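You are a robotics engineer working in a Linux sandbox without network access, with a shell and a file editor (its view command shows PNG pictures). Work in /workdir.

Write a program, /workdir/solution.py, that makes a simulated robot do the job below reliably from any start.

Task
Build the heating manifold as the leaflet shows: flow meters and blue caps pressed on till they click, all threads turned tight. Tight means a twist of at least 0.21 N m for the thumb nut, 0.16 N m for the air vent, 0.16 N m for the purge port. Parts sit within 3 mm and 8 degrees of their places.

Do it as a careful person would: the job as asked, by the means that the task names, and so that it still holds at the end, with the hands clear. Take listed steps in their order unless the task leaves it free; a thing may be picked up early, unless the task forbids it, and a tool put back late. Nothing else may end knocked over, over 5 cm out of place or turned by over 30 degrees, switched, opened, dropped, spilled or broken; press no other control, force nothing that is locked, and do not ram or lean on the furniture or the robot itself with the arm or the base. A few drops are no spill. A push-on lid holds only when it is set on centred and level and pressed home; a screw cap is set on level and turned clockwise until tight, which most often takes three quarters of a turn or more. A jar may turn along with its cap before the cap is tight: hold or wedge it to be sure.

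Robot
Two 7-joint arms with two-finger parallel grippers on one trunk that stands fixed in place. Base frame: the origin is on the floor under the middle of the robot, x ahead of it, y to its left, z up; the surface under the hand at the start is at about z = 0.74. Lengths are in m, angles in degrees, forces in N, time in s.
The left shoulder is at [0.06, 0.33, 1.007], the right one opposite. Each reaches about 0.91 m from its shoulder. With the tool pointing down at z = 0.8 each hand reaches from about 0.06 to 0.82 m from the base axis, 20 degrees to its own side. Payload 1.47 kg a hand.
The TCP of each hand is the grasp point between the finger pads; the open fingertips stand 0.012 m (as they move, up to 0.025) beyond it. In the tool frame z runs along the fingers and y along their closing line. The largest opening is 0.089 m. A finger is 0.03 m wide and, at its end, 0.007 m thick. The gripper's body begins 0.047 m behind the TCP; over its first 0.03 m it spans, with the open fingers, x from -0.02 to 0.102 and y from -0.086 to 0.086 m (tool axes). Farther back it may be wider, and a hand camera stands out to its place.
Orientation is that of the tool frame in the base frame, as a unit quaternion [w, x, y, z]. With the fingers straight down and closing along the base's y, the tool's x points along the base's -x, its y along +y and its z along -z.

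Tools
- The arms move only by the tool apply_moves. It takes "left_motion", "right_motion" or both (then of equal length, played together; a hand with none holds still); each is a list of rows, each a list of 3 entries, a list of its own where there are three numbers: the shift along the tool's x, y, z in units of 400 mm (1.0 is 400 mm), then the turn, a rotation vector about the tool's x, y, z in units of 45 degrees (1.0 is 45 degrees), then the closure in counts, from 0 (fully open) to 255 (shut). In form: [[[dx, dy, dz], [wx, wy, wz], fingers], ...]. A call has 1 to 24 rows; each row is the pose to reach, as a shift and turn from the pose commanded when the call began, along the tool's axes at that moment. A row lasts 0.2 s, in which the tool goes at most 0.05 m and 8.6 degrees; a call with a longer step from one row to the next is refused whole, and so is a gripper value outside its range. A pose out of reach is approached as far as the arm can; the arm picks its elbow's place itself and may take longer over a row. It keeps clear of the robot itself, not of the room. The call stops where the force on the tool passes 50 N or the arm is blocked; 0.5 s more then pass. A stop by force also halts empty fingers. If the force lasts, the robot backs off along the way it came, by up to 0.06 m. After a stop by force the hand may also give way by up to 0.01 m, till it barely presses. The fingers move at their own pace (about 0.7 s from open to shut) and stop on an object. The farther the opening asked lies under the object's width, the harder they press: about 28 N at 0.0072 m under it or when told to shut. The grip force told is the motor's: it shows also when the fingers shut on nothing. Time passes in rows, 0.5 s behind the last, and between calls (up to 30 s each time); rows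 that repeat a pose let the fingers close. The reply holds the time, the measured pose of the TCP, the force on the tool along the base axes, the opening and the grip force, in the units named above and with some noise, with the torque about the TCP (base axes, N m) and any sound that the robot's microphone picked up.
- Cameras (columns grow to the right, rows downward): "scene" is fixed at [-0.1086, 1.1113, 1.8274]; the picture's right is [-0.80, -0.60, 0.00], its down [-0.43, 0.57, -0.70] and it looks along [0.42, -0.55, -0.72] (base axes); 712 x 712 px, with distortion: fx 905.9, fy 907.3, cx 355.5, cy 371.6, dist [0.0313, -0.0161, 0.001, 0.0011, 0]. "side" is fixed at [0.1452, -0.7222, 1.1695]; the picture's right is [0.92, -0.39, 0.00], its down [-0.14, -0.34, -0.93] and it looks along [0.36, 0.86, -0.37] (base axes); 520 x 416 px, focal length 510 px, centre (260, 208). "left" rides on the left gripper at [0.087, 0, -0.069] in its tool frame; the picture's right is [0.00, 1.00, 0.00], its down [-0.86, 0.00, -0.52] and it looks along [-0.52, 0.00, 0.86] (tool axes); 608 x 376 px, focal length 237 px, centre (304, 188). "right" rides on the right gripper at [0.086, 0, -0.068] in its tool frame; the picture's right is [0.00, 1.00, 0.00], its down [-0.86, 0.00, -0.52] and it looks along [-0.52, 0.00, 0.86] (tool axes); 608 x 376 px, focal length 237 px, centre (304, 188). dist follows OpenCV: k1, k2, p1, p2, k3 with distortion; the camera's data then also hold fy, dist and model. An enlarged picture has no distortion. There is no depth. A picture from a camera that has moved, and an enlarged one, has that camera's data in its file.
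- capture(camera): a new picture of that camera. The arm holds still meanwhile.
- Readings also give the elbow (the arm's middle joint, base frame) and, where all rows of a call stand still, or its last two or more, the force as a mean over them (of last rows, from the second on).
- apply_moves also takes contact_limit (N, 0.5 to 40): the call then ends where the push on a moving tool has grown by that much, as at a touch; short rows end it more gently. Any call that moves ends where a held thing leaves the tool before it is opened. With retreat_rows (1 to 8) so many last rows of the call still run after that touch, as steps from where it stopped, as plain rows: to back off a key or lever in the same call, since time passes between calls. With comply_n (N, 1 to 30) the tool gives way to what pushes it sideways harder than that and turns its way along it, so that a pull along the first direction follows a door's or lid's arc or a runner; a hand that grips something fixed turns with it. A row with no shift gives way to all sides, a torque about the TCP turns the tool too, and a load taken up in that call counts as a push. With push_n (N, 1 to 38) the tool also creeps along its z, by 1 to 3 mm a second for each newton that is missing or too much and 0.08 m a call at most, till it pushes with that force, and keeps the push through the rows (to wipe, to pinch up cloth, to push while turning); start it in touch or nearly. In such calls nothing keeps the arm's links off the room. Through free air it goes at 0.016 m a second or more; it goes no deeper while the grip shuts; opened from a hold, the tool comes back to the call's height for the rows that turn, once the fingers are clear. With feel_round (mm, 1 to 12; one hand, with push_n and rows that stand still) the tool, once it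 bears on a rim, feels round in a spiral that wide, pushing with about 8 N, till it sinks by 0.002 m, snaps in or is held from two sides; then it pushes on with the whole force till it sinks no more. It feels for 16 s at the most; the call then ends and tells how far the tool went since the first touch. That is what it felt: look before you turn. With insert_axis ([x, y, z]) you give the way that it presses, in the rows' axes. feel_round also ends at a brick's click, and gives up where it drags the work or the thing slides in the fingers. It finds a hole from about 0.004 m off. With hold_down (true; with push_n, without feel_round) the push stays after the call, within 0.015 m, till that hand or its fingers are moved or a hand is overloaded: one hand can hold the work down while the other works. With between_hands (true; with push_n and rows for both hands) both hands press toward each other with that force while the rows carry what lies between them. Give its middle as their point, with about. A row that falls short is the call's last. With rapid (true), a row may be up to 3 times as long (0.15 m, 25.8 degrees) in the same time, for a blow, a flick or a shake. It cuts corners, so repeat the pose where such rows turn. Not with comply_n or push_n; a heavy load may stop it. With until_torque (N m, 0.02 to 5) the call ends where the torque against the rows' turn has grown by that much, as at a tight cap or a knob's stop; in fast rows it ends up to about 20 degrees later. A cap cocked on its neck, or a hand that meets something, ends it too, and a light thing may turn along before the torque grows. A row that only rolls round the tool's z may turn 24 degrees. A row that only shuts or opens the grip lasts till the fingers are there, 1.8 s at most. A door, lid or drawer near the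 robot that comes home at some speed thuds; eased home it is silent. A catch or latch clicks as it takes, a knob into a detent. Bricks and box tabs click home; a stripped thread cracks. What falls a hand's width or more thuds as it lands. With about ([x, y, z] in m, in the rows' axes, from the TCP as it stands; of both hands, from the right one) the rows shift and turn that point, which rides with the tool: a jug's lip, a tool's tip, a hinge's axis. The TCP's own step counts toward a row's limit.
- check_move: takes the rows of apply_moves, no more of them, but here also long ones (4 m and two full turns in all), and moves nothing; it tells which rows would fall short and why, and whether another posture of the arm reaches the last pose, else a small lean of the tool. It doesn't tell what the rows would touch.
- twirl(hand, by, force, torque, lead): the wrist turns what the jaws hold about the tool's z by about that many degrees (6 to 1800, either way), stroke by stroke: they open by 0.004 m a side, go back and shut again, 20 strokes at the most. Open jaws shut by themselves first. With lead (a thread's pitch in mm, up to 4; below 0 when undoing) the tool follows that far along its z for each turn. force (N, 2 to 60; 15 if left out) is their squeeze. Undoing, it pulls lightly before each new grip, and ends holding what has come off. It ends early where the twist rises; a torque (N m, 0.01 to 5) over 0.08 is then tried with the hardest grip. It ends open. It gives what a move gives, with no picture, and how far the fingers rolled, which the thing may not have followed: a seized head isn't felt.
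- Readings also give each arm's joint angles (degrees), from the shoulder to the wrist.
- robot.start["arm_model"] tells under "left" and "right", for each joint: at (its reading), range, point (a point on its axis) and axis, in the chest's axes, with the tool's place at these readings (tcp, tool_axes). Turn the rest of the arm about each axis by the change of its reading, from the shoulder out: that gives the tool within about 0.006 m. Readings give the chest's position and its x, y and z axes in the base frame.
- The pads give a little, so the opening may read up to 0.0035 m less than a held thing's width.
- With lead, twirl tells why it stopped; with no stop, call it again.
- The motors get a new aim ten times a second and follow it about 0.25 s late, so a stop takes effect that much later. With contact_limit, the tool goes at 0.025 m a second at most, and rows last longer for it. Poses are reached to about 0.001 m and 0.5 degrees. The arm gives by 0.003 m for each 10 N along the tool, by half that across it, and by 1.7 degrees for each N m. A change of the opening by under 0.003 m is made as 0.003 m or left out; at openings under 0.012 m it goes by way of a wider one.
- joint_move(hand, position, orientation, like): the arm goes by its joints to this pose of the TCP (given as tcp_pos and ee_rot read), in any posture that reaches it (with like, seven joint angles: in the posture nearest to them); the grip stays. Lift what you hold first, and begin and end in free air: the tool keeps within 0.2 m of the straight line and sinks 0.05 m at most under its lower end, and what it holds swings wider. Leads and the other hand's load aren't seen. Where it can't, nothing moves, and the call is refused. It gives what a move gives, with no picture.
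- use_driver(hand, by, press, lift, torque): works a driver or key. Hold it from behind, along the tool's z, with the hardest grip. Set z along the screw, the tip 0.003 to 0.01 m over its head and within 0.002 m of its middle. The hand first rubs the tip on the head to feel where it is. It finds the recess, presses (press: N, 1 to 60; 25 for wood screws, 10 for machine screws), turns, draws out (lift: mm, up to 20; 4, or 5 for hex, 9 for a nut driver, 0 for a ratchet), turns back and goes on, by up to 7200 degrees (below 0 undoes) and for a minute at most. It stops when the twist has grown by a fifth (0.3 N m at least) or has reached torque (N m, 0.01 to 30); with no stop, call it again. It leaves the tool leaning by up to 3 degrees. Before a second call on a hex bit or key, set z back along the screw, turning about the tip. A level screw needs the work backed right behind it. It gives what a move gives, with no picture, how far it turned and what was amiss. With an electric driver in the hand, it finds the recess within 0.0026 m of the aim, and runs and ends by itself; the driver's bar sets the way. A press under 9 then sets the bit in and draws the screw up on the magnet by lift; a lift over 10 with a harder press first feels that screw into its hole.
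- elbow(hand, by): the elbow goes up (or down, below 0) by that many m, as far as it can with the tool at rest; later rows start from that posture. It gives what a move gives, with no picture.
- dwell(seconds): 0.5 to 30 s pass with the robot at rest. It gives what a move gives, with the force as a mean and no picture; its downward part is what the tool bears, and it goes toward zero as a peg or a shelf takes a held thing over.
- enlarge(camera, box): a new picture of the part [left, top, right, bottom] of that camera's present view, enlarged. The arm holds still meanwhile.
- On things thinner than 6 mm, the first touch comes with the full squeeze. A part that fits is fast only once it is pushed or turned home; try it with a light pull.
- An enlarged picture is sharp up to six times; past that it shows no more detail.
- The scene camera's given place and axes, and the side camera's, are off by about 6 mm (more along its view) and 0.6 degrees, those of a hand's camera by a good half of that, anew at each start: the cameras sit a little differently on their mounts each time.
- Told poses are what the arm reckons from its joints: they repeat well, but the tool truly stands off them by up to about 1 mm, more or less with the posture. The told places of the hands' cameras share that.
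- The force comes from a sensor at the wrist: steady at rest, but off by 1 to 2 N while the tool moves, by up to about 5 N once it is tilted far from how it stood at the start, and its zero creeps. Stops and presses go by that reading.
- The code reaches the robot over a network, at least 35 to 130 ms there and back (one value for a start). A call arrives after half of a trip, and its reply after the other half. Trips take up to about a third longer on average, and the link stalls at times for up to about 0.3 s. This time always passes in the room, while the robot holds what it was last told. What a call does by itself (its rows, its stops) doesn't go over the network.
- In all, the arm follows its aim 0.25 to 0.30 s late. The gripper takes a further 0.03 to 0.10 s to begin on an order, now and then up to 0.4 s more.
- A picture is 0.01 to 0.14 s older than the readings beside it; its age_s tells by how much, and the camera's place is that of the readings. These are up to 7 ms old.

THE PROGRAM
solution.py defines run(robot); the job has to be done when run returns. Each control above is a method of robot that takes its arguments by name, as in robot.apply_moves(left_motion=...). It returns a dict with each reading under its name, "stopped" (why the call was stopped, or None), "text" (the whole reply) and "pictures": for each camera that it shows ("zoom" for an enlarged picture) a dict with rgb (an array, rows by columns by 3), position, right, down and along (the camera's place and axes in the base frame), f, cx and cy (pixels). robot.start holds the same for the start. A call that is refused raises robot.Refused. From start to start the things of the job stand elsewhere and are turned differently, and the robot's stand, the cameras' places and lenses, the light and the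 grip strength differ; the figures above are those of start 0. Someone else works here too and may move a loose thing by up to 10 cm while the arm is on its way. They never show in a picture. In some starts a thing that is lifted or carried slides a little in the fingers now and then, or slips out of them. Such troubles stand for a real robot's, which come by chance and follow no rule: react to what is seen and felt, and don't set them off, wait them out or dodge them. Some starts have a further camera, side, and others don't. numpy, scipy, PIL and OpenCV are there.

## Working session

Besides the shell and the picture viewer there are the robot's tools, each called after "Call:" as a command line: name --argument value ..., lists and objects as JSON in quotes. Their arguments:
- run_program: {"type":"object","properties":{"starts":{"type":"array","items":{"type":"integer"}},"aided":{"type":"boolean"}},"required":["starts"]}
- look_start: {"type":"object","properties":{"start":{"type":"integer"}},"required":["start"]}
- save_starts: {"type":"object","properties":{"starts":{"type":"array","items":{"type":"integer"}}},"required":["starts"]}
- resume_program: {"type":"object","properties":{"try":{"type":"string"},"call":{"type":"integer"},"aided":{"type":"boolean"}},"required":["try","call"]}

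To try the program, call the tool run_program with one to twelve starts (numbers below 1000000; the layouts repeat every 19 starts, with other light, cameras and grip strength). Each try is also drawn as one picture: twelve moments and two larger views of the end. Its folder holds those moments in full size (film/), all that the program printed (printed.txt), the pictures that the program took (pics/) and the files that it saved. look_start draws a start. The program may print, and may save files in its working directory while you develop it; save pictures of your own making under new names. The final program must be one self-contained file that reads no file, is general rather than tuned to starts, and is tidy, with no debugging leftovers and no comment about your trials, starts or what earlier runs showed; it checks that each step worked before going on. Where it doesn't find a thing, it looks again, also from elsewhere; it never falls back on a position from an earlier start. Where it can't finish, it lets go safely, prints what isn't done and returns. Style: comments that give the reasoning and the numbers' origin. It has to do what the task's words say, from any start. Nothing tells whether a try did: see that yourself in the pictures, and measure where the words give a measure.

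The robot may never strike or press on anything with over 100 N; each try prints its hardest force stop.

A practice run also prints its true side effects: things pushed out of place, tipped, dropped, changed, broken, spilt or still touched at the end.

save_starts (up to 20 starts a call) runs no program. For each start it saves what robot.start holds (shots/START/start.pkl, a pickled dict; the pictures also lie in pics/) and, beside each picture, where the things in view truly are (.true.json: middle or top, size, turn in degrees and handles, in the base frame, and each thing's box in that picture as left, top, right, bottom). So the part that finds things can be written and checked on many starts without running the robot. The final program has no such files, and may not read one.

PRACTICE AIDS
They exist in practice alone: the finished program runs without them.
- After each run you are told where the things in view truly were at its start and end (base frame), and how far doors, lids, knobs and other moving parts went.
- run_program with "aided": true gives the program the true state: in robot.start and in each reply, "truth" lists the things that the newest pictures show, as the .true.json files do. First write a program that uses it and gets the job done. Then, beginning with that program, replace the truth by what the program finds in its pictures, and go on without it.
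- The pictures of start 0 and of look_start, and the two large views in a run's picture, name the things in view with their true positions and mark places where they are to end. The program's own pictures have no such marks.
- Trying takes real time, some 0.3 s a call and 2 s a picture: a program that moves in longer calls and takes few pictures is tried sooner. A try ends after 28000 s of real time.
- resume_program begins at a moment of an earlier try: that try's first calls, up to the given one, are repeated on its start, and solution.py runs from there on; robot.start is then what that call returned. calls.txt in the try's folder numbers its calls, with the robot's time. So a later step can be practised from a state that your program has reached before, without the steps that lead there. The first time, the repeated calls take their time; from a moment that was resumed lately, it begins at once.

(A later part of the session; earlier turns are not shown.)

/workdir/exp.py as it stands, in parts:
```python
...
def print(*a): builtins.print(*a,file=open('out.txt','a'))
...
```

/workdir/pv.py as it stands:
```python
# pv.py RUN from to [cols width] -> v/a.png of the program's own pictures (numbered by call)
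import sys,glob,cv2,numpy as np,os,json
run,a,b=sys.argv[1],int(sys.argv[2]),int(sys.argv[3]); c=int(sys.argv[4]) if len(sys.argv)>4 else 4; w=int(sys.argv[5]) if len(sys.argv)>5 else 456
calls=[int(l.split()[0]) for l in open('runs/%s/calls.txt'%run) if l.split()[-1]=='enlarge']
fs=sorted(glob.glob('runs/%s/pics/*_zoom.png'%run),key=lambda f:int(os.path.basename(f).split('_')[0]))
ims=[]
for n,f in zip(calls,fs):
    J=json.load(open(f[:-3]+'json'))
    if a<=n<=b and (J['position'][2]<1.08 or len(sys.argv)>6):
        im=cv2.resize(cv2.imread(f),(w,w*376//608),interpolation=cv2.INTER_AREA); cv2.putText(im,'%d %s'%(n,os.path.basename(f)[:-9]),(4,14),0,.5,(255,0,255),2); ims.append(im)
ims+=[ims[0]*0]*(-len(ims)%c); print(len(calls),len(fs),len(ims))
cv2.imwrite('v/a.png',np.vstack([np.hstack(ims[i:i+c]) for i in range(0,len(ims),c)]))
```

View /workdir/v/a.png

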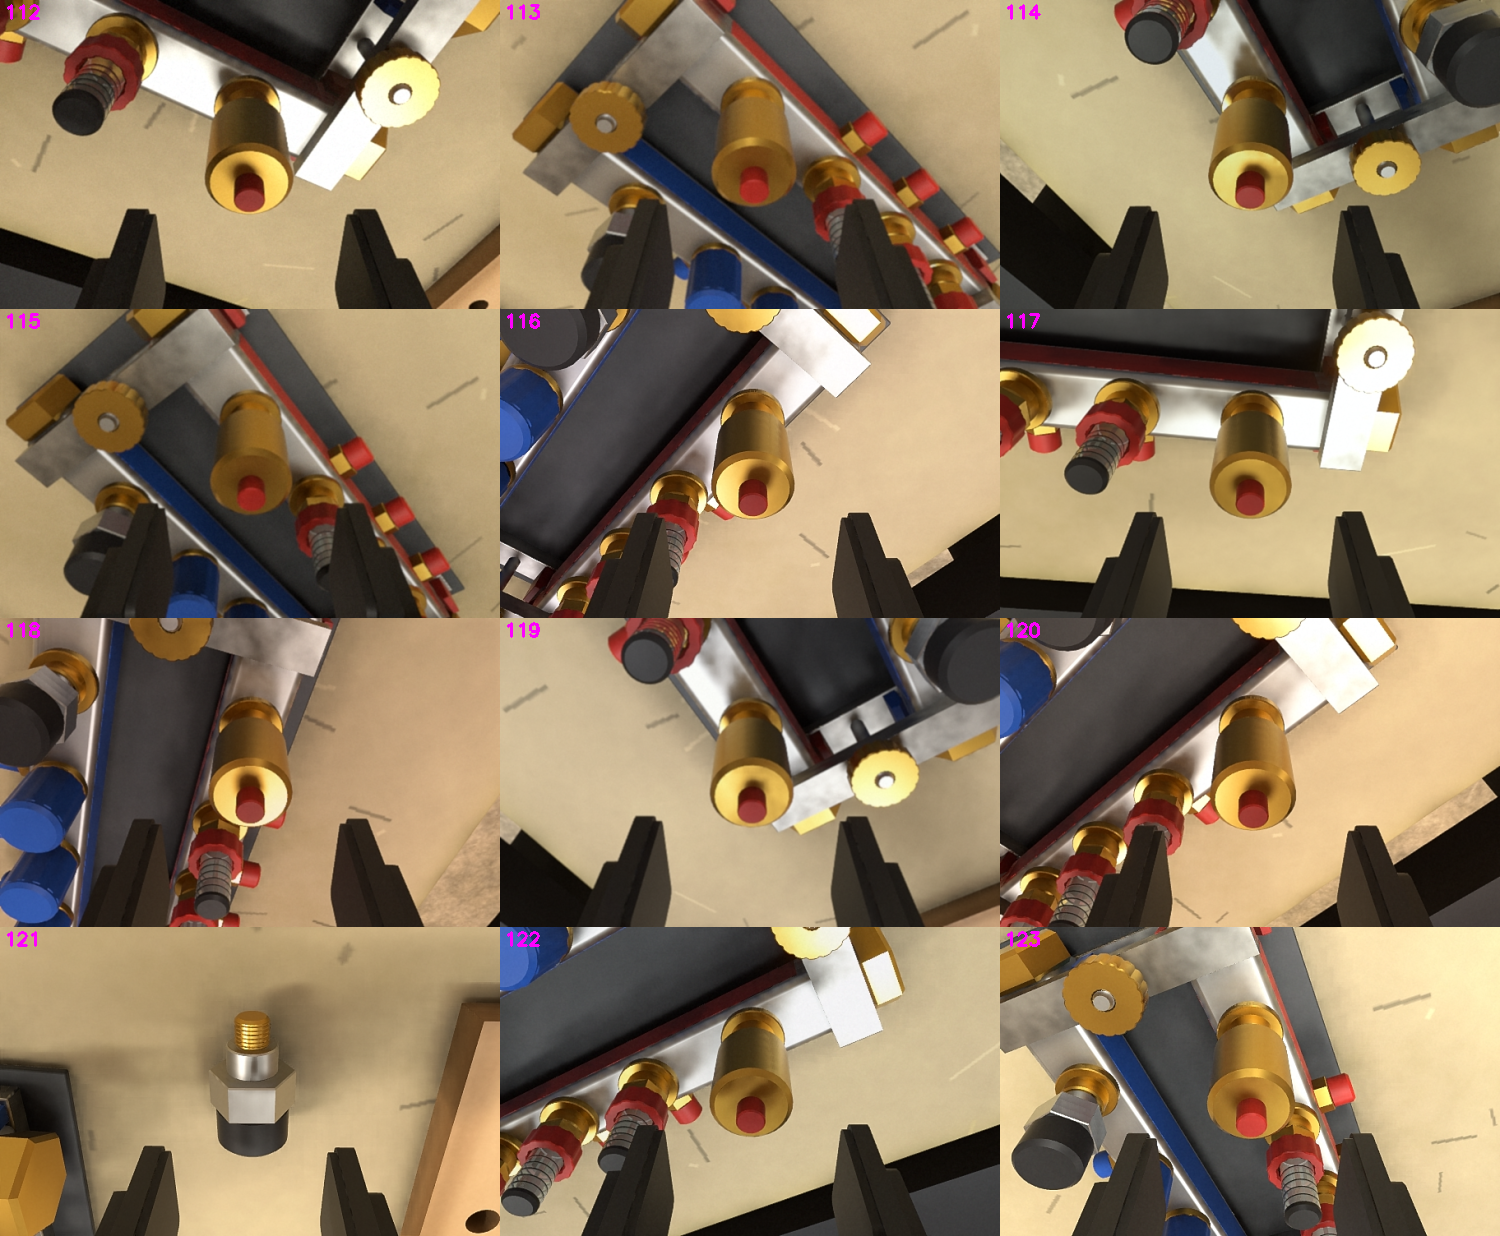

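```bash
cd /workdir && cat src/g_work.py
```

```text
# ---------------------------------------------------------------- handling

# How far over its seat a part first meets its host, and how far over it the part rests unforced.
ENTRIES = {SUPPLY: (17, 0), RETURN: (17, 0), STRAP: (26, 0), NUT: (16, 7.5), METER: (12, 1), RING: (38, 0),
           INSERT: (12, 10.5), CAP: (26, 2.2), PURGE: (10, 7), VENT: (10, 7)}
# The twist in N m that counts as tight (task text), and how far a part sinks in one turn.
THREADS = {NUT: (0.21, 1.25), PURGE: (0.16, 1.0), VENT: (0.16, 1.0)}
# Where to try next if it lands beside its hole: the camera is least sure along the tool's x.
SEARCH = ((0, 0), (-1.5, 0), (1.5, 0), (-3, 0), (3, 0), (0, 1.5), (0, -1.5))


def lined_up(tool, in_hand, stop, kind):
    """The tool pose nearest to this one that has the held thing at a stop."""
    held = tool @ in_hand
    if kind.long:
        goal = min((stop @ spin for spin in spins(kind)), key=lambda goal: norm(rotation_vector(goal @ inv(held))))
    else:
        goal = pose(stop[:3, 3], (turn(*swing(held[:3, 2], stop[:3, 2])) @ held)[:3, :3])
    return goal @ inv(in_hand)


class Errand:
    """One planned move of one thing, carried out."""

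    def __init__(self, bench, thing, move):
        self.bench, self.thing, self.kind, self.move = bench, thing, thing.kind, move
        self.hand, self.host = move.hand, move.host
        self.grip = inv(thing.pose) @ move.take.tool
        # On the table the thing is let go as the planned hold has it, which may be leaning.
        self.seat = inv(self.host.pose) @ move.stop if self.host else move.give.tool @ inv(self.grip)
        fall = (move.give.tool @ inv(self.grip) - move.stop)[2, 3]
        self.entry, self.rest = ((0, 0) if not self.host else (STEMS[self.kind], fall) if self.host.kind is BLOCK
                                 else ENTRIES[self.kind])
        self.way_back = None        # the errand to where it came from, once it is in the hand
        self.free_force = None

    @property
    def others(self):
        return self.bench.apart_from([self.thing])

    @property
    def stop(self):
        return self.host.pose @ self.seat if self.host else self.seat

    @property
    def height(self):
        """Of the thing over its stop."""
        return self.thing.pose[2, 3] - self.stop[2, 3]

    @property
    def held_depth(self):
        """How far the thing can sink before it has left the fingers."""
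        return self.thing.corners[:, 2].max() - lowest_tip(self.hand.pose, self.hand.opening)

    def aim(self, height, offset=(0, 0)):
        """The tool pose that has the thing so high over its stop."""
        sideways = self.move.give.tool[:3, 1]
        return (shift(*(offset[0] * np.cross(UP, sideways) + offset[1] * sideways + height * UP))
                @ lined_up(self.move.give.tool, self.hand.in_hand, self.stop, self.kind))

    def trouble(self, what):
        return Trouble(f'the {self.kind.name} {what}')

    def missing(self, what):
        self.bench.doubt(self.thing)
        return self.trouble(what)

    def take(self):
        """Looks at the thing from just over it, where the fingers are about to go, and grips it."""
        hand, thing, take, planned = self.hand, self.thing, self.move.take, self.thing.pose
        self.bench.travel(hand, backed_off(take.tool, 80), take.opening)
        hand.asked, hand.heard = take.opening, ''
        hand.move(backed_off(take.tool, 45))
        view = hand.close_up(thing.corners)
        sure = sureness(thing, [view], self.others, 4)
        self.note('look', [view], sure, agreement(thing, [view], self.others), thing.middle - carry(planned, thing.kind.middle))
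        if sure < 0.25 - 0.07 * thing.doubts:
            thing.pose = planned
            raise self.missing('is not where it was')
        if self.kind.long or lies(thing.pose):
            tool = thing.pose @ inv(planned) @ take.tool
        else:
            tool = shift(*(thing.pose - planned)[:3, 3]) @ take.tool
        if norm(tool[:3, 3] - take.tool[:3, 3]) > 4 and np.isinf(Ground(self.others).squeeze(tool, take.opening, 0)):
            raise self.trouble('is too near to something for this grasp')
        hand.move(backed_off(tool, 35))
        hand.move(tool, contact_limit=8)
        error = inv(hand.pose) @ tool
        if norm(error[:3, 3]) > 3:
            raise self.trouble('could not be reached')
        hand.grip(0)
        if not (5 if self.move.rough else self.move.width - 6) < hand.opening < self.move.width + 4:
            raise self.missing(f'is not between the fingers, which shut to {hand.opening:.0f} mm')
        hand.load, hand.in_hand = thing, shift(error[0, 3], 0, error[2, 3]) @ inv(tool) @ thing.pose
        there = take._replace(tool=tool)
        self.way_back = Errand(self.bench, thing,
                               self.move._replace(take=there, give=there, host=thing.host, stop=thing.pose))
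        thing.host, thing.perched, thing.doubts = None, False, 0

    def lift(self, by):
        """Pulls gently, so as not to lift what the thing may be stuck in; a bar itself weighs 6 N."""
        if self.hand.move(shift(z=by) @ self.hand.pose, contact_limit=14 if self.kind in BARS else 8):
            raise self.trouble('does not come free')

    def slide(self, view):
        """Works out from a picture how far the thing has slid in the fingers, and how it sits now.

        One picture does not tell a shift along its line of sight, but a thing slides the way
        that its weight pulls: down, or what was down when it was taken.  For slides under
        2 mm the grasp tells its place better than the picture does.
        """
        if self.move.rough:
            return 0
        hand, thing, fits = self.hand, self.thing, []
        earlier = -hand.pose[:3, :3] @ self.move.take.tool[2, :3]
        for way, by in product([-UP] + [earlier] * int(earlier[2] > -0.8), np.arange(0, max(self.held_depth, 10), 3)):
            guess = Thing(self.kind, shift(*way * by) @ thing.pose)
            frame = shift(*hand.at) @ turn(*swing(UP, way))
            support = fit([guess], [view], self.others, (0.15, 0.15, 2, 0.2, 0.2, 0.2), (2, 1, 0.5), frame)
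            by = (guess.middle - thing.middle) @ way
            score = (support * agreement(guess, [view], self.others)[0]
                     * (1 - 0.015 * min(abs(by), 10) - 0.1 * (by < -2)))
            fits.append((score, support, by, way))
        score, support, by, way = max(fits, key=lambda entry: entry[0])
        self.note('hold', [view], support, by, way[2], *['%.1f:%.2f' % (entry[2], entry[0]) for entry in sorted(fits, key=lambda e: -e[0])[:4]])
        if support < 0.45 and self.host:
            raise self.trouble('sits badly in the fingers')
        if score < 0.25 or by < 1.8:
            return 0
        thing.pose = shift(*way * by) @ thing.pose
        hand.in_hand = inv(hand.pose) @ thing.pose
        return by

    def pick_up(self):
        """Lifts the thing so high that it cannot slide back into a hole, and looks whether it has come along."""
        hand, resting = self.hand, self.thing.corners
        self.lift(30 if self.kind.long else max(self.held_depth + 14, 30))
        try:
            if self.slide(hand.close_up(np.vstack([self.thing.corners, resting]), 2.2)) > 7:
                raise self.trouble('has slid too far in the fingers')
        except Trouble:
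            hand.move(self.way_back.move.give.tool, contact_limit=3)
            self.way_back.let_go()
            raise

    def drag(self):
        """Rolls or draws a bar along by the end that is held, high enough for the hexagon's corners."""
        hand, at = self.hand, self.thing.pose
        change = inv(at) @ self.move.stop
        hand.follow([shift(z=5) @ at @ shift(*change[:3, 3] * part) @ turn(*rotation_vector(change) * part)
                     @ inv(hand.in_hand) for part in np.linspace(0, 1, 16)], contact_limit=15)
        hand.move(shift(z=-5) @ hand.pose, contact_limit=4)

    def line_up(self):
        """One picture shows the thing in the fingers and its place just under it."""
        hand = self.hand
        for _ in range(4):
            hand.move(self.aim(self.entry + 8), contact_limit=8)
            view = hand.close_up(np.vstack([self.thing.corners, carry(self.stop, self.kind.corners)]), 2.2)
            was = self.stop
            if not self.slide(view):
                support = self.bench.refit(self.host, [view]) if self.host else 1
                self.note('line', [], support, (inv(hand.pose) @ (self.stop - was))[:3, 3])
                if support < 0.45:
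                    raise Trouble(f'the {self.host.kind.name} is not where it was')
                if norm((self.stop - was)[:3, 3]) < 2.5:
                    return
        raise self.trouble('does not keep still over its place')

    def bear_down(self, done, most, step, twist=0, patience=2):
        """Steps straight down till done(), with a push of about most at the hardest; returns whether done.

        Side forces, from a chamfer or from the arm's own give, are taken back by 0.3 mm for each N.
        A twist under load lets the part slide, since friction then acts round it and not along it.
        """
        lowest, stuck = np.inf, 0
        log = []  #DEV
        for _ in range(40):
            if done():
                break
            push = self.hand.force() - self.free_force
            log.append('%.1f/%.1f' % (self.height, push[2]))  #DEV
            sideways = np.clip(0.3 * push * (1, 1, 0), -1, 1)
            if push[2] < most - step:
                stopped = self.hand.nudge(sideways - step * UP)
            else:
                stuck, lowest = (0, self.height) if self.height < lowest - 0.4 else (stuck + 1, lowest)
                stopped = stuck >= patience or self.hand.nudge(
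                    sideways, twist * np.array([0.5, 1, 1, 0.5, 0, -0.5, -1, -1, -0.5]), self.thing.middle)
            if stopped or self.height < -3:     # then the fingers are sliding down the part
                break
        self.note('bear', [], *log, '|', self.height, self.hand.pose[:3, :3].T @ (self.thing.pose - self.stop)[:3, 3], self.hand.pose[:3, :3].T @ (self.hand.force() - self.free_force), self.hand.heard)
        return done()

    def sink(self):
        """Lets the thing down with a light push: feeling its way at each edge, and quickly in between."""
        level = self.entry - 5
        while True:
            level = max(level, self.rest + 0.5)
            self.bear_down(lambda: self.height < level, 4, 1.5, 8 * bool(self.host and not self.kind.long))
            if level == self.rest + 0.5 or self.height > level + 1.2:
                return
            self.hand.move(shift(z=self.rest - 1 - self.height) @ self.hand.pose, contact_limit=5)
            if self.height < self.rest + 1.5:
                return
            level = min(level - 1.5, self.height - 3)

    def lower(self):
        """Brings the thing over its stop and lowers it till it rests there."""
        hand = self.hand
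        self.bench.travel(hand, self.aim(self.entry + 20))
        for offset in SEARCH:
            self.line_up()
            hand.move(self.aim(self.entry + 4, offset), contact_limit=8)
            self.free_force = hand.force()
            self.sink()
            self.note('down', [], self.height, hand.force() - self.free_force, hand.opening)
            if self.height < self.rest + 2.5 or not self.host:
                return
            self.lift(self.entry + 6 - self.height)
        raise self.trouble('does not go in')

    def regrip(self):
        """Takes the resting thing anew if it has slid, so that pushes and turns go along its axis."""
        hand = self.hand
        point = carry(self.thing.pose, (0, 0, HOLDS[self.kind].tips))
        tool = pinch(self.thing, point, pose(rotation=hand.pose[:3, :3]), point[2], width=self.move.width)[0]
        if norm(tool[:3, 3] - hand.at) > 2:
            self.note('regrip', [], tool[:3, 3] - hand.at)
            hand.load = None
            hand.grip(self.move.give.opening)
            hand.move(tool, contact_limit=8)
            hand.grip(0)
            hand.load, hand.in_hand = self.thing, inv(hand.pose) @ self.thing.pose

    def press(self):
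        """A push fit takes 35 N at most (task text), so a part that is down and bears more has clicked before."""
        clicked = self.bear_down(lambda: 'snap' in self.hand.heard or 'click' in self.hand.heard, 40, 2.5, patience=1)
        return clicked or abs(self.height) < 1.5 and (self.hand.force() - self.free_force)[2] > 36

    def click(self):
        """Presses the part on as it is held; if the grip is too weak for that, with the fingertips on its top."""
        if self.press():
            return True
        hand, thing = self.hand, self.thing
        self.let_go()
        hand.grip(2)
        gap = lowest_tip(hand.pose, 2) - thing.corners[:, 2].max()
        hand.load, hand.in_hand = thing, inv(hand.pose) @ shift(z=gap) @ thing.pose
        hand.move(shift(z=self.rest + 2 - gap) @ hand.pose, contact_limit=5)
        clicked = self.press()
        hand.move(shift(z=8) @ hand.pose)
        return clicked

    def wring(self):
        """An insert's rubber ring rubs in the port and gives no click; twisting works it down with 10 N."""
        self.bear_down(lambda: self.height < -1, 10, 2.5, 16)
        return self.height < 1

    def screw(self):
        """Turns the part till the wrist feels half as much again as the task asks for, or at a second go a quarter.

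        The threads take four to six turns, and one call makes two and a half.
        """
        hand, start, seated = self.hand, self.hand.at[2], self.hand.at[2] - self.height
        tight, lead = THREADS[self.kind]
        torque = tight * (1.25 if self.thing.setbacks else 1.55)
        hand.load, rolled = None, 0
        for _ in range(5):
            stopped = hand.call('twirl', hand=hand.side, by=900, force=15, torque=torque, lead=lead)
            hand.asked, rolled = hand.opening, rolled + hand.reply['fingers rolled']
            self.note('twirl', [], hand.at[2] - seated, rolled, stopped)
            if stopped:
                return 'torque asked for' in stopped
            hand.move(shift(z=max(start - lead * rolled / 360, seated) - hand.at[2]) @ hand.pose)
        return False

    def let_go(self):
        """Opens just enough to come clear, and notes the thing as being at its stop."""
        hand, thing = self.hand, self.thing
        hand.load, self.way_back = None, None
        thing.pose = (lined_up(hand.pose, hand.in_hand, self.stop, self.kind) @ hand.in_hand if self.host
                      else self.move.stop)
        thing.host = self.host
        thing.perched = not self.host and thing.corners[:, 2].min() > 2
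        hand.grip(max(self.move.give.opening, hand.opening + 4))
        hand.move(backed_off(hand.pose, 50))

    def inspect(self):
        """Looks at the thing that has just been put down; returns whether it is as low as it should be."""
        thing = self.thing
        view = self.hand.close_up(thing.corners, 2.2)
        if not self.host:       # it may have rolled, and one that was turned over may have fallen either way
            turned = abs(self.grip[2, :3] @ self.move.take.tool[2, :3] - self.move.stop[2, 2]) > 0.5
            sure = sureness(thing, [view], self.others, 6)
            self.note('rests', [view], sure, turned, thing.middle - carry(self.stop, self.kind.middle))
            if (turned or self.move.rough or sure < 0.45) and not self.bench.examine(thing):
                raise self.missing('has not stayed where it was put')
            return True
        self.bench.refit(self.host, [view])
        play, fits = 1.5 if self.kind.long else 0.4, []
        for height in (0, 3, 6, 9):
            guess = Thing(self.kind, shift(z=height) @ thing.pose)
            support = fit([guess], [view], self.others,
                          (play, play, 0.6, 0.2, 0.2, 1 if self.kind.long else 20), (1, 0.5))
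            fits.append((support * agreement(guess, [view], self.others)[0], support, guess.pose - thing.pose))
        self.note('inspect', [view], *['%.1f:%.2f/%.2f' % (c[2, 3], a, b) for a, b, c in fits], fits[0][2][:2, 3])
        score, support, change = max(fits, key=lambda entry: entry[0])
        if support < 0.55:
            raise self.missing('does not show in its place')
        if change[2, 3] > 2.8 and score > 1.15 * fits[0][0]:
            thing.pose = thing.pose + change
            return False
        if self.kind.long:
            thing.pose = shift(z=-fits[0][2][2, 3]) @ (thing.pose + fits[0][2])
        return self.kind not in BARS or self.centred()

    def centred(self):
        """The clips do not hold a bar lengthwise, so it is measured against the plate at one end."""
        bar, views = self.thing, self.bench.peer(carry(self.host.pose, (self.seat[0, 3], STUD_OUT, 50)), [], 1)
        on_plate = [thing for thing in self.bench.group(self.host) if thing is not bar]
        fit(on_plate, views, self.bench.apart_from(on_plate), (0.3, 3, 0.1, 0.01, 0.01, 0.05), (4, 2, 1, 0.5),
            self.host.pose)
        fit([bar], views, self.others, (0.3, 3, 0.1, 0.01, 0.01, 0.05), (4, 2, 1, 0.5), bar.pose)
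        self.note('centred', views, (inv(self.stop) @ bar.pose)[:3, 3])
        return abs((inv(self.stop) @ bar.pose)[1, 3]) < 2

    def run(self, finish=None):
        """Does the move; returns whether the thing then is home at its stop."""
        try:
            in_place = finish and self.thing.host is self.host      # left half done by an earlier errand
            self.take()
            if in_place:
                self.free_force = self.hand.force()
            elif self.move.rough and self.kind in BARS:
                self.drag()
            else:
                self.pick_up()
                self.lower()
            if finish:
                self.way_back = None
                self.regrip()
            home = finish(self) if finish else True
            self.let_go()
            return self.inspect() and home
        except Exception:
            self.back_out()
            raise

    def put_back(self):
        """Returns the thing to where it came from: high over everything and gently, since the map is in doubt."""
        hand, back = self.hand, self.way_back
        self.lift(max(130 - self.thing.corners[:, 2].min(), 5))
        self.bench.cross(hand, back.aim(0), over_table=130)
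        if not hand.move(back.aim(back.entry + 20), contact_limit=5):
            back.lower()
        back.let_go()

    def back_out(self):
        """Gets the hand free and clear after a trouble, and notes where to seek a thing that got loose."""
        hand, thing = self.hand, self.thing
        hand.spoilt.append((self.move.give if self.way_back else self.move.take).tool)
        if hand.load and self.way_back:
            with suppress(Trouble):
                self.put_back()
        if hand.load:
            with suppress(Trouble):
                hand.move(shift(z=-thing.corners[:, 2].min()) @ hand.pose, contact_limit=4)
        if hand.load or hand.opening < 3 and thing in self.bench.things:
            thing.pose = shift(z=-thing.corners[:, 2].min()) @ thing.pose
            for errand in (self.way_back, self):
                if errand and errand.host and norm((errand.stop - thing.pose)[:2, 3]) < 40:
                    thing.pose = shift(z=errand.rest * (errand.host.kind is not BLOCK)) @ errand.stop
                    thing.host = errand.host
            self.bench.doubt(thing)
        hand.load = None
        hand.grip(max(hand.opening + 6, self.move.width + 7))
        hand.move(backed_off(hand.pose, 30))
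        hand.move(shift(z=max(200 - hand.at[2], 0)) @ hand.pose)


# ------------------------------------------------------------------- the job

class Step(NamedTuple):
    kind: Kind
    host: Kind
    seat: np.ndarray        # in the host's frame
    finish: object = None


# The heights follow from the shapes: a strap lies on the bars (32 + 16) and a nut on the strap; a stem
# goes into a port by its whole length; a ring rests on its meter's hexagon and a cap on the port's collar.
STUDS = (STUD_OUT, -STUD_OUT)
STEPS = [Step(SUPPLY, PLATE, shift(-BAR_SIDEWAYS, 0, BAR_HEIGHT)),
         Step(RETURN, PLATE, shift(BAR_SIDEWAYS, 0, BAR_HEIGHT)),
         *(Step(STRAP, PLATE, shift(0, y, 48) @ turn(z=90)) for y in STUDS),
         *(Step(NUT, PLATE, shift(0, y, 58), Errand.screw) for y in STUDS),
         *(Step(METER, SUPPLY, shift(0, y, 18), Errand.click) for y in PORTS[:3]),
         *(Step(RING, SUPPLY, shift(0, y, 38)) for y in PORTS[:3]),
         *(Step(INSERT, RETURN, shift(0, y, 18), Errand.wring) for y in PORTS[:3]),
         *(Step(CAP, RETURN, shift(0, y, 20), Errand.click) for y in PORTS[:3]),
         Step(PURGE, RETURN, shift(0, PORTS[3], 20), Errand.screw),
         Step(VENT, SUPPLY, shift(0, PORTS[3], 20), Errand.screw)]


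class Fitter(Bench):
    """Works through the leaflet's steps."""

    def open_steps(self):
        return [step for step in STEPS if not any(thing.step is step for thing in self.things)]

    def planner(self, thing, without=None):
        return Planner(thing, self.hands, self.apart_from([without]), self.spots)

    def choose(self, step, host):
        """The thing to move next for a step, and how."""
        seat = host.pose @ step.seat
        loose = [thing for thing in self.all(step.kind) if not thing.step]
        if not loose:
            raise Trouble(f'no {step.kind.name} is in sight')
        loose = [thing for thing in loose if thing.host is host] or loose
        movable = [thing for thing in self.things if thing.kind in HOLDS and not thing.step]
        underside = Thing(step.kind, seat).surface(3, -UP)[0]
        # First to go aside is what is in the part's place, what rests unsurely on something else,
        # and what twice would not go home: it may be the wrong way up.
        in_the_way = [thing for thing in neighbours(host, movable, 0)
                      if not thing.host and Ground([thing]).over(underside, 4) < 2]
        in_the_way += [thing for thing in movable
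                       if thing.perched and any(thing is part or lies_on(thing, part) for part in loose)]
        in_the_way += [thing for thing in loose if thing.setbacks > 1]
        for thing in in_the_way:
            if move := self.planner(thing).aside():
                return thing, move
        _, move, thing = min([(*self.planner(thing).toward(host, seat), thing) for thing in loose],
                             key=lambda plan: plan[0])
        if move:
            return thing, move
        # None can be got there as it lies.  What hems it in goes to where there is more room, or it does itself.
        for thing in loose:
            hemming = [] if self.planner(thing).takes(thing.pose) else [
                other for other in neighbours(thing, movable, 40) if self.planner(thing, other).takes(thing.pose)]
            for other in hemming + [thing]:
                if move := self.planner(other).aside():
                    return other, move
        for thing in loose:     # or it may not lie as it is thought to
            if not self.examine(thing):
                self.doubt(thing)
        raise Trouble(f'there is no way to get at the {step.kind.name}')

    def advance(self, step):
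        """Makes one move toward a step."""
        if not self.all(step.host):
            raise Trouble(f'the {step.host.name} is not in sight')
        host = self.all(step.host)[0]
        thing, move = self.choose(step, host)
        self.note('plan', thing, [], move.hand.side, thing.middle, move.cost, move.host and move.host.kind.name, move.stop[:2, 3], [round(np.degrees(np.arcsin(reach.tool[2, 0]))) for reach in (move.take, move.give)], move.width)
        if move.host is not host:
            suspect, thing.setbacks = thing.setbacks, 0
            Errand(self, thing, move).run()
            thing.moves += 1
            if suspect:
                self.examine(thing)
        elif Errand(self, thing, move).run(step.finish):
            thing.step = step
        else:
            thing.setbacks += 1
            self.note('NOT HOME', thing, [])

    def build(self):
        """Goes on till all steps are done, or one has taken twenty moves or looks without success."""
        efforts = Counter()
        while steps := self.open_steps():
            efforts[id(steps[0])] += 1
            if efforts[id(steps[0])] > 20:
                return
            try:
                self.advance(steps[0])
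            except Exception as trouble:
                self.note('TROUBLE', None, [], trouble if isinstance(trouble, Trouble) else traceback.format_exc()[-700:])
                print(f'Looking again: {trouble}.')
                with suppress(Trouble):
                    self.review()


def run(robot):
    """Does the job, draws both hands clear and tells how it went."""
    fitter = Fitter(robot)
    try:
        fitter.survey()
        fitter.build()
    except Exception as trouble:        # an errand that fails has put its part down by now
        say(traceback.format_exc()[-700:])  #DEV
        print(f'Stopped: {trouble}.')
    for hand in fitter.hands:
        with suppress(Trouble):
            fitter.cross(hand, hand.park)
    left = fitter.open_steps()
    print('Not fitted: ' + ', '.join(step.kind.name for step in left) if left else 'The manifold is built.')
```

```bash
cd /workdir && cat runs/049_start121/printed.txt; sed -n '735,752p' runs/049_start121/calls.txt | cut -c1-200; tail -5 runs/049_start121/calls.txt | cut -c1-200; cat src/f_bench.py
```

```text
Looking again: the purge port is not where it was.
Looking again: the purge port is not where it was.
Looking again: there is no way to get at the purge port.
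Looking again: the purge port could not be reached.
Looking again: there is no way to get at the purge port.
Looking again: there is no way to get at the purge port.
Looking again: the purge port is not where it was.
Looking again: the purge port is not where it was.
Looking again: the purge port is not where it was.
Looking again: the purge port does not come free.
Looking again: no purge port is in sight.
Looking again: the purge port is not between the fingers, which shut to 0 mm.
Looking again: no purge port is in sight.
Looking again: no purge port is in sight.
Looking again: the purge port is not where it was.
Looking again: no purge port is in sight.
Not fitted: purge port, air vent
735 1523.3 s enlarge
736 1528.2 s apply_moves
737 1529.5 s apply_moves
738 1529.6 s enlarge
739 1531.0 s apply_moves
740 1532.1 s dwell
741 1533.3 s apply_moves
742 1534.5 s apply_moves
743 1535.8 s apply_moves
744 1537.0 s apply_moves
745 1538.3 s apply_moves
746 1558.7 s twirl
747 1560.1 s apply_moves
748 1561.4 s apply_moves
749 1561.5 s enlarge
750 1566.5 s apply_moves
751 1569.0 s apply_moves
752 1570.4 s elbow
1476 3071.0 s enlarge
1477 3076.0 s apply_moves
1478 3080.6 s apply_moves
1479 3082.4 s apply_moves
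1480 3084.4 s apply_moves


# ------------------------------------------------------- knowing the table

# Where each hand looks from, so that the pictures overlap and cover all that the arms can reach.
LOOKOUTS = {'left': ((330, 250), (520, 250), (520, 560), (330, 560)),
            'right': ((330, -280), (520, -280), (520, -20), (330, -20))}


# Each further look over the table is taken from places that are off these by so much.
DETOURS = ((0, 0), (-30, 70), (30, -70), (40, 90), (-50, -90))


def lookout(x, y):
    """A pose from which the camera sees about 500 by 350 mm round a spot, steeply from above."""
    return tool_pose((x, y, 300), 180, np.interp(x, (330, 520), (20, 37)))


class Bench:
    """What is known of the things on the table, and how the hands get about over them."""

    def __init__(self, robot):
        self.hands = [Hand(robot, side) for side in ('left', 'right')]
        self.things, self.area, self.walls, self.spots = [], None, None, []
        self.doubted = []           # things that were not where they were thought to be
        self.detours = cycle(DETOURS)

    def all(self, kind):
        return [thing for thing in self.things if thing.kind is kind]

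    def group(self, host):
        """A thing with all that has been put in or on it."""
        return [host] + [rider for thing in self.things if thing.host is host for rider in self.group(thing)]

    def apart_from(self, things):
        return [thing for thing in self.things if thing not in things]

    def look_over(self, hand, detour):
        """Takes a picture from each of a hand's lookouts, and yields it while the hand is still there."""
        for spot in LOOKOUTS[hand.side]:
            self.travel(hand, lookout(*np.add(spot, detour)), FULL_OPENING)
            hand.grip(FULL_OPENING)
            yield hand.zoom((304, 141), 4 / 3)      # leaves out the gripper's body

    def survey(self):
        """Learns how the cameras sit and see, and finds the table and the things on it."""
        first, views = [View(hand.robot.start['pictures'][hand.side], hand) for hand in self.hands], []
        detour = next(self.detours)
        for hand in self.hands:
            own, close = [], []
            for view, opening in zip(self.look_over(hand, detour), (60, 30, 45, 10)):
                own.append(view)
                hand.grip(opening)      # the fingertips at four openings, enlarged, tell the camera's place
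                close.append(hand.zoom((304, 242 + opening / 3), 304 / (80 + 0.8 * opening)))
            calibrate(hand, close)
            hand.table_tint = table_tint(own)
            views += own
        self.area = find_table(views)
        self.note('survey', None, first + views)
        find(LARGE, views + first, self.things, self.area)
        find(KINDS, views, self.things, self.area)
        self.note('found', None, [], len(self.things), min(thing.dbg for thing in self.things))
        for _ in range(2):
            if any(lacking(kind, self.things) for kind in KINDS):
                self.review()
        # The table's edges are not known well, but between the parts there surely is table.
        self.walls = ConvexHull([thing.middle[:2] for thing in self.things if thing.kind is not LEAFLET]).equations
        spots = plan(self.area, 50).reshape(-1, 2)
        self.spots = sorted(spots[self.astray(spots) < 0], key=lambda spot: norm(spot - (420, 150)))

    def astray(self, points):
        """How far points are outside the patch of table that the parts first lay on."""
        return (points[:, :2] @ self.walls[:, :2].T + self.walls[:, 2]).max(1)

    def review(self):
        """Looks over the table again, from other places, and brings what is known up to date."""
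        detour = next(self.detours)
        views = [view for hand in self.hands for view in self.look_over(hand, detour)]
        self.note('review', None, views)
        hosts = [thing for thing in self.things if not thing.host and len(self.group(thing)) > 1]
        for group in map(self.group, hosts):
            whole = as_one(group)
            for seen in find([whole.kind], views, self.apart_from(group), self.area, [whole]):
                motion = seen.pose @ inv(whole.pose)
                self.note('group', group[0], [], seen.dbg, seen.middle - whole.middle)
                if abs(seen.corners - whole.corners).max() > 3:        # else close looks knew it better
                    for thing in group:
                        thing.pose = motion @ thing.pose
        former = [thing for thing in self.things if not thing.host and thing not in hosts and thing.kind is not LEAFLET
                  and sureness(copy(thing), views, self.apart_from([thing]), 2) < 0.35]
        self.note('gone', None, [], *[(t.kind.name, t.middle) for t in former])
        self.things, self.doubted = self.apart_from(former), former + self.doubted
        found = (find(LARGE, views, self.things, self.area, self.doubted)
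                 + find(KINDS, views, self.things, self.area, self.doubted))
        for thing in found:
            self.note('found', thing, [], thing.middle, angle_between(thing.axis, UP), thing.dbg)
            if thing.kind not in LARGE and not self.examine(thing, 0.25 - 0.07 * thing.doubts):
                self.doubt(thing)
        # What does not show from afar is sought from close by, round where it last was.  A large
        # thing may just be hidden, so it is taken to be where it was till a close look says otherwise.
        for thing in sorted(self.doubted, key=lambda thing: thing.doubts):
            if lacking(thing.kind, self.things) and thing.doubts < 4 and thing not in found:
                if thing.kind in LARGE and not thing.doubts or self.examine(thing, 0.3, spread=90):
                    self.things.append(thing)
                    self.note('restored', thing, [], thing.middle, thing.doubts)
                else:
                    thing.doubts += 1
        self.doubted = [thing for thing in self.doubted
                        if lacking(thing.kind, self.things) and thing not in self.things]

    def peer(self, spot, others, count, spread=35):
        """Close views of a spot that the others do not hide, from different sides."""
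        tools = np.array([shift(*spot) @ tool_pose((0, 0, 0), yaw, tilt) @ shift(z=-120)
                          for yaw in range(0, 360, 30) for tilt in (-30, 0, 20)])
        sights = carry(inv(shift(*spot)), (tools @ self.hands[0].mount)[:, :3, 3])
        sights /= norm(sights, axis=1, keepdims=True)
        # Best is a clear view from 35 degrees off the vertical, and then one from across that.
        costs, views = 20 * np.isfinite(cast(spot + UP, sights, others)[0]) + 8 * abs(sights[:, 2] - 0.82), []
        for _ in range(count):
            options = [(costs + np.minimum(hand.strain(tools), 50) + 2 * hand.parked, hand) for hand in self.hands]
            totals, hand = min(options, key=lambda option: option[0].min())
            self.travel(hand, tools[totals.argmin()], FULL_OPENING)
            hand.grip(FULL_OPENING)
            views.append(hand.close_up(spot + skin((-spread, spread), (-spread, spread), (-5, 5), 2 * spread)))
            costs = costs + 15 * np.maximum(sights @ sights[totals.argmin()] - 0.65, 0)
        return views

    def examine(self, thing, least=0.25, spread=40):
        """Looks closely from two sides for a thing that may have tumbled; returns whether it is there.

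        It may also have fallen into the hole that one of its kind was lost over.
        """
        others = self.apart_from([thing])
        views = self.peer(thing.middle, others, 2, spread)
        hunches = [thing] + [lost for lost in self.doubted
                             if lost.kind is thing.kind and lost.host and lost is not thing]
        sure, best = identify(hunches, views, others, spread + 5)
        if sure > least:
            thing.doubts *= norm(best.middle - thing.middle) < 5
            thing.pose, thing.perched, thing.host = best.pose, best.perched, best.host
        self.note('examine', thing, views, thing.middle, *DBG)
        return sure > least

    def doubt(self, thing):
        """Takes a thing off the map, till it is seen again."""
        thing.doubts += 1
        self.things, self.doubted = self.apart_from([thing]), [thing] + self.doubted

    def travel(self, hand, goal, opening=None):
        """Goes up, across and down to the goal, or to as low over it as is well clear of everything.

        There is room to go to the given opening there.  The other arm gets out of the way first.
        """
        for other in self.hands:
            if other is not hand and not other.parked:
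                self.cross(other, other.park)
        self.cross(hand, goal, opening)

    def cross(self, hand, goal, opening=None, over_table=30):
        """Takes the easiest of five ways to the goal, 20 mm over all things, and checks that it got there."""
        ground, start = Ground(self.apart_from([hand.load])), hand.pose
        body = np.vstack([hand_skin(round(hand.opening)), hand_skin(round(opening or hand.opening))])
        if hand.load:
            body = np.vstack([body, carry(inv(start), np.vstack([hand.load.corners, hand.load.surface(8, -UP)[0]]))])

        def floor(tool):
            """The least height of the TCP.  A load is carried low, so that it has not far to fall."""
            points = carry(tool, body)
            return tool[2, 3] - min(ground.over(points) - 20, points[:, 2].min() - (over_table if hand.load else 60))

        def at_height(tool, height):
            return shift(z=height - tool[2, 3]) @ tool

        routes = []
        for bow in (0, -70, 70, -140, 140):
            poses = [start] + hand.path(start, goal, bow)
            between = [pose((a[:3, 3] + b[:3, 3]) / 2, a[:3, :3]) for a, b in zip(poses, poses[1:])] + [goal]
            floors = np.maximum([floor(tool) for tool in poses], [floor(tool) for tool in between])
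            floors[0] = max(floors[0], start[2, 3])
            # The arm follows a row late and cuts corners, so it climbs a row early, by 35 mm a row.
            rows = abs(np.subtract.outer(*[np.arange(len(poses))] * 2))
            heights = np.maximum((floors - 35 * np.maximum(rows - 1, 0)).max(1),
                                 0 if hand.load else min(start[2, 3], goal[2, 3]))
            poses = np.array(list(map(at_height, poses, heights)))
            cost = np.minimum(hand.strain(poses), 20).max() + heights.mean() / 25 + abs(bow) / 200
            if hand.load:       # it must not fall far, nor off the table
                cost += heights.mean() / 12 + max(self.astray(poses[:, :3, 3]).max(), 0) / 3
            routes.append((cost, list(poses)))
        poses = min(routes, key=lambda route: route[0])[1]
        goal = at_height(goal, max(goal[2, 3], floor(goal)))
        stopped = hand.follow(hand.path(start, poses[0]) + poses + poses[-1:] + hand.path(poses[-1], goal))
        hand.raise_elbow()
        if stopped or norm(hand.at - goal[:3, 3]) > 20 or norm(rotation_vector(inv(goal) @ hand.pose)) > 10:
            hand.spoilt.append(goal)
            raise Trouble(f'the {hand.side} hand did not get where it was sent ({stopped or "out of reach"})')

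    def refit(self, host, views, play=1):
        """Fits a thing with its riders anew; the told height of the hand is only good to 1 mm."""
        group = self.group(host)
        return fit(group, views, self.apart_from(group), (play, play, 0.5, 0.05, 0.05, play / 2),
                   [scale for scale in (4, 2, 1, 0.5) if scale <= 2 * play])
```

```bash
cd /workdir && python3 pv.py 049_start121 735 1100 5 304; python3 -c "
from PIL import Image; print(Image.open('/workdir/v/a.png').size)"
```

```text
300 300 30
(1520, 1128)
```

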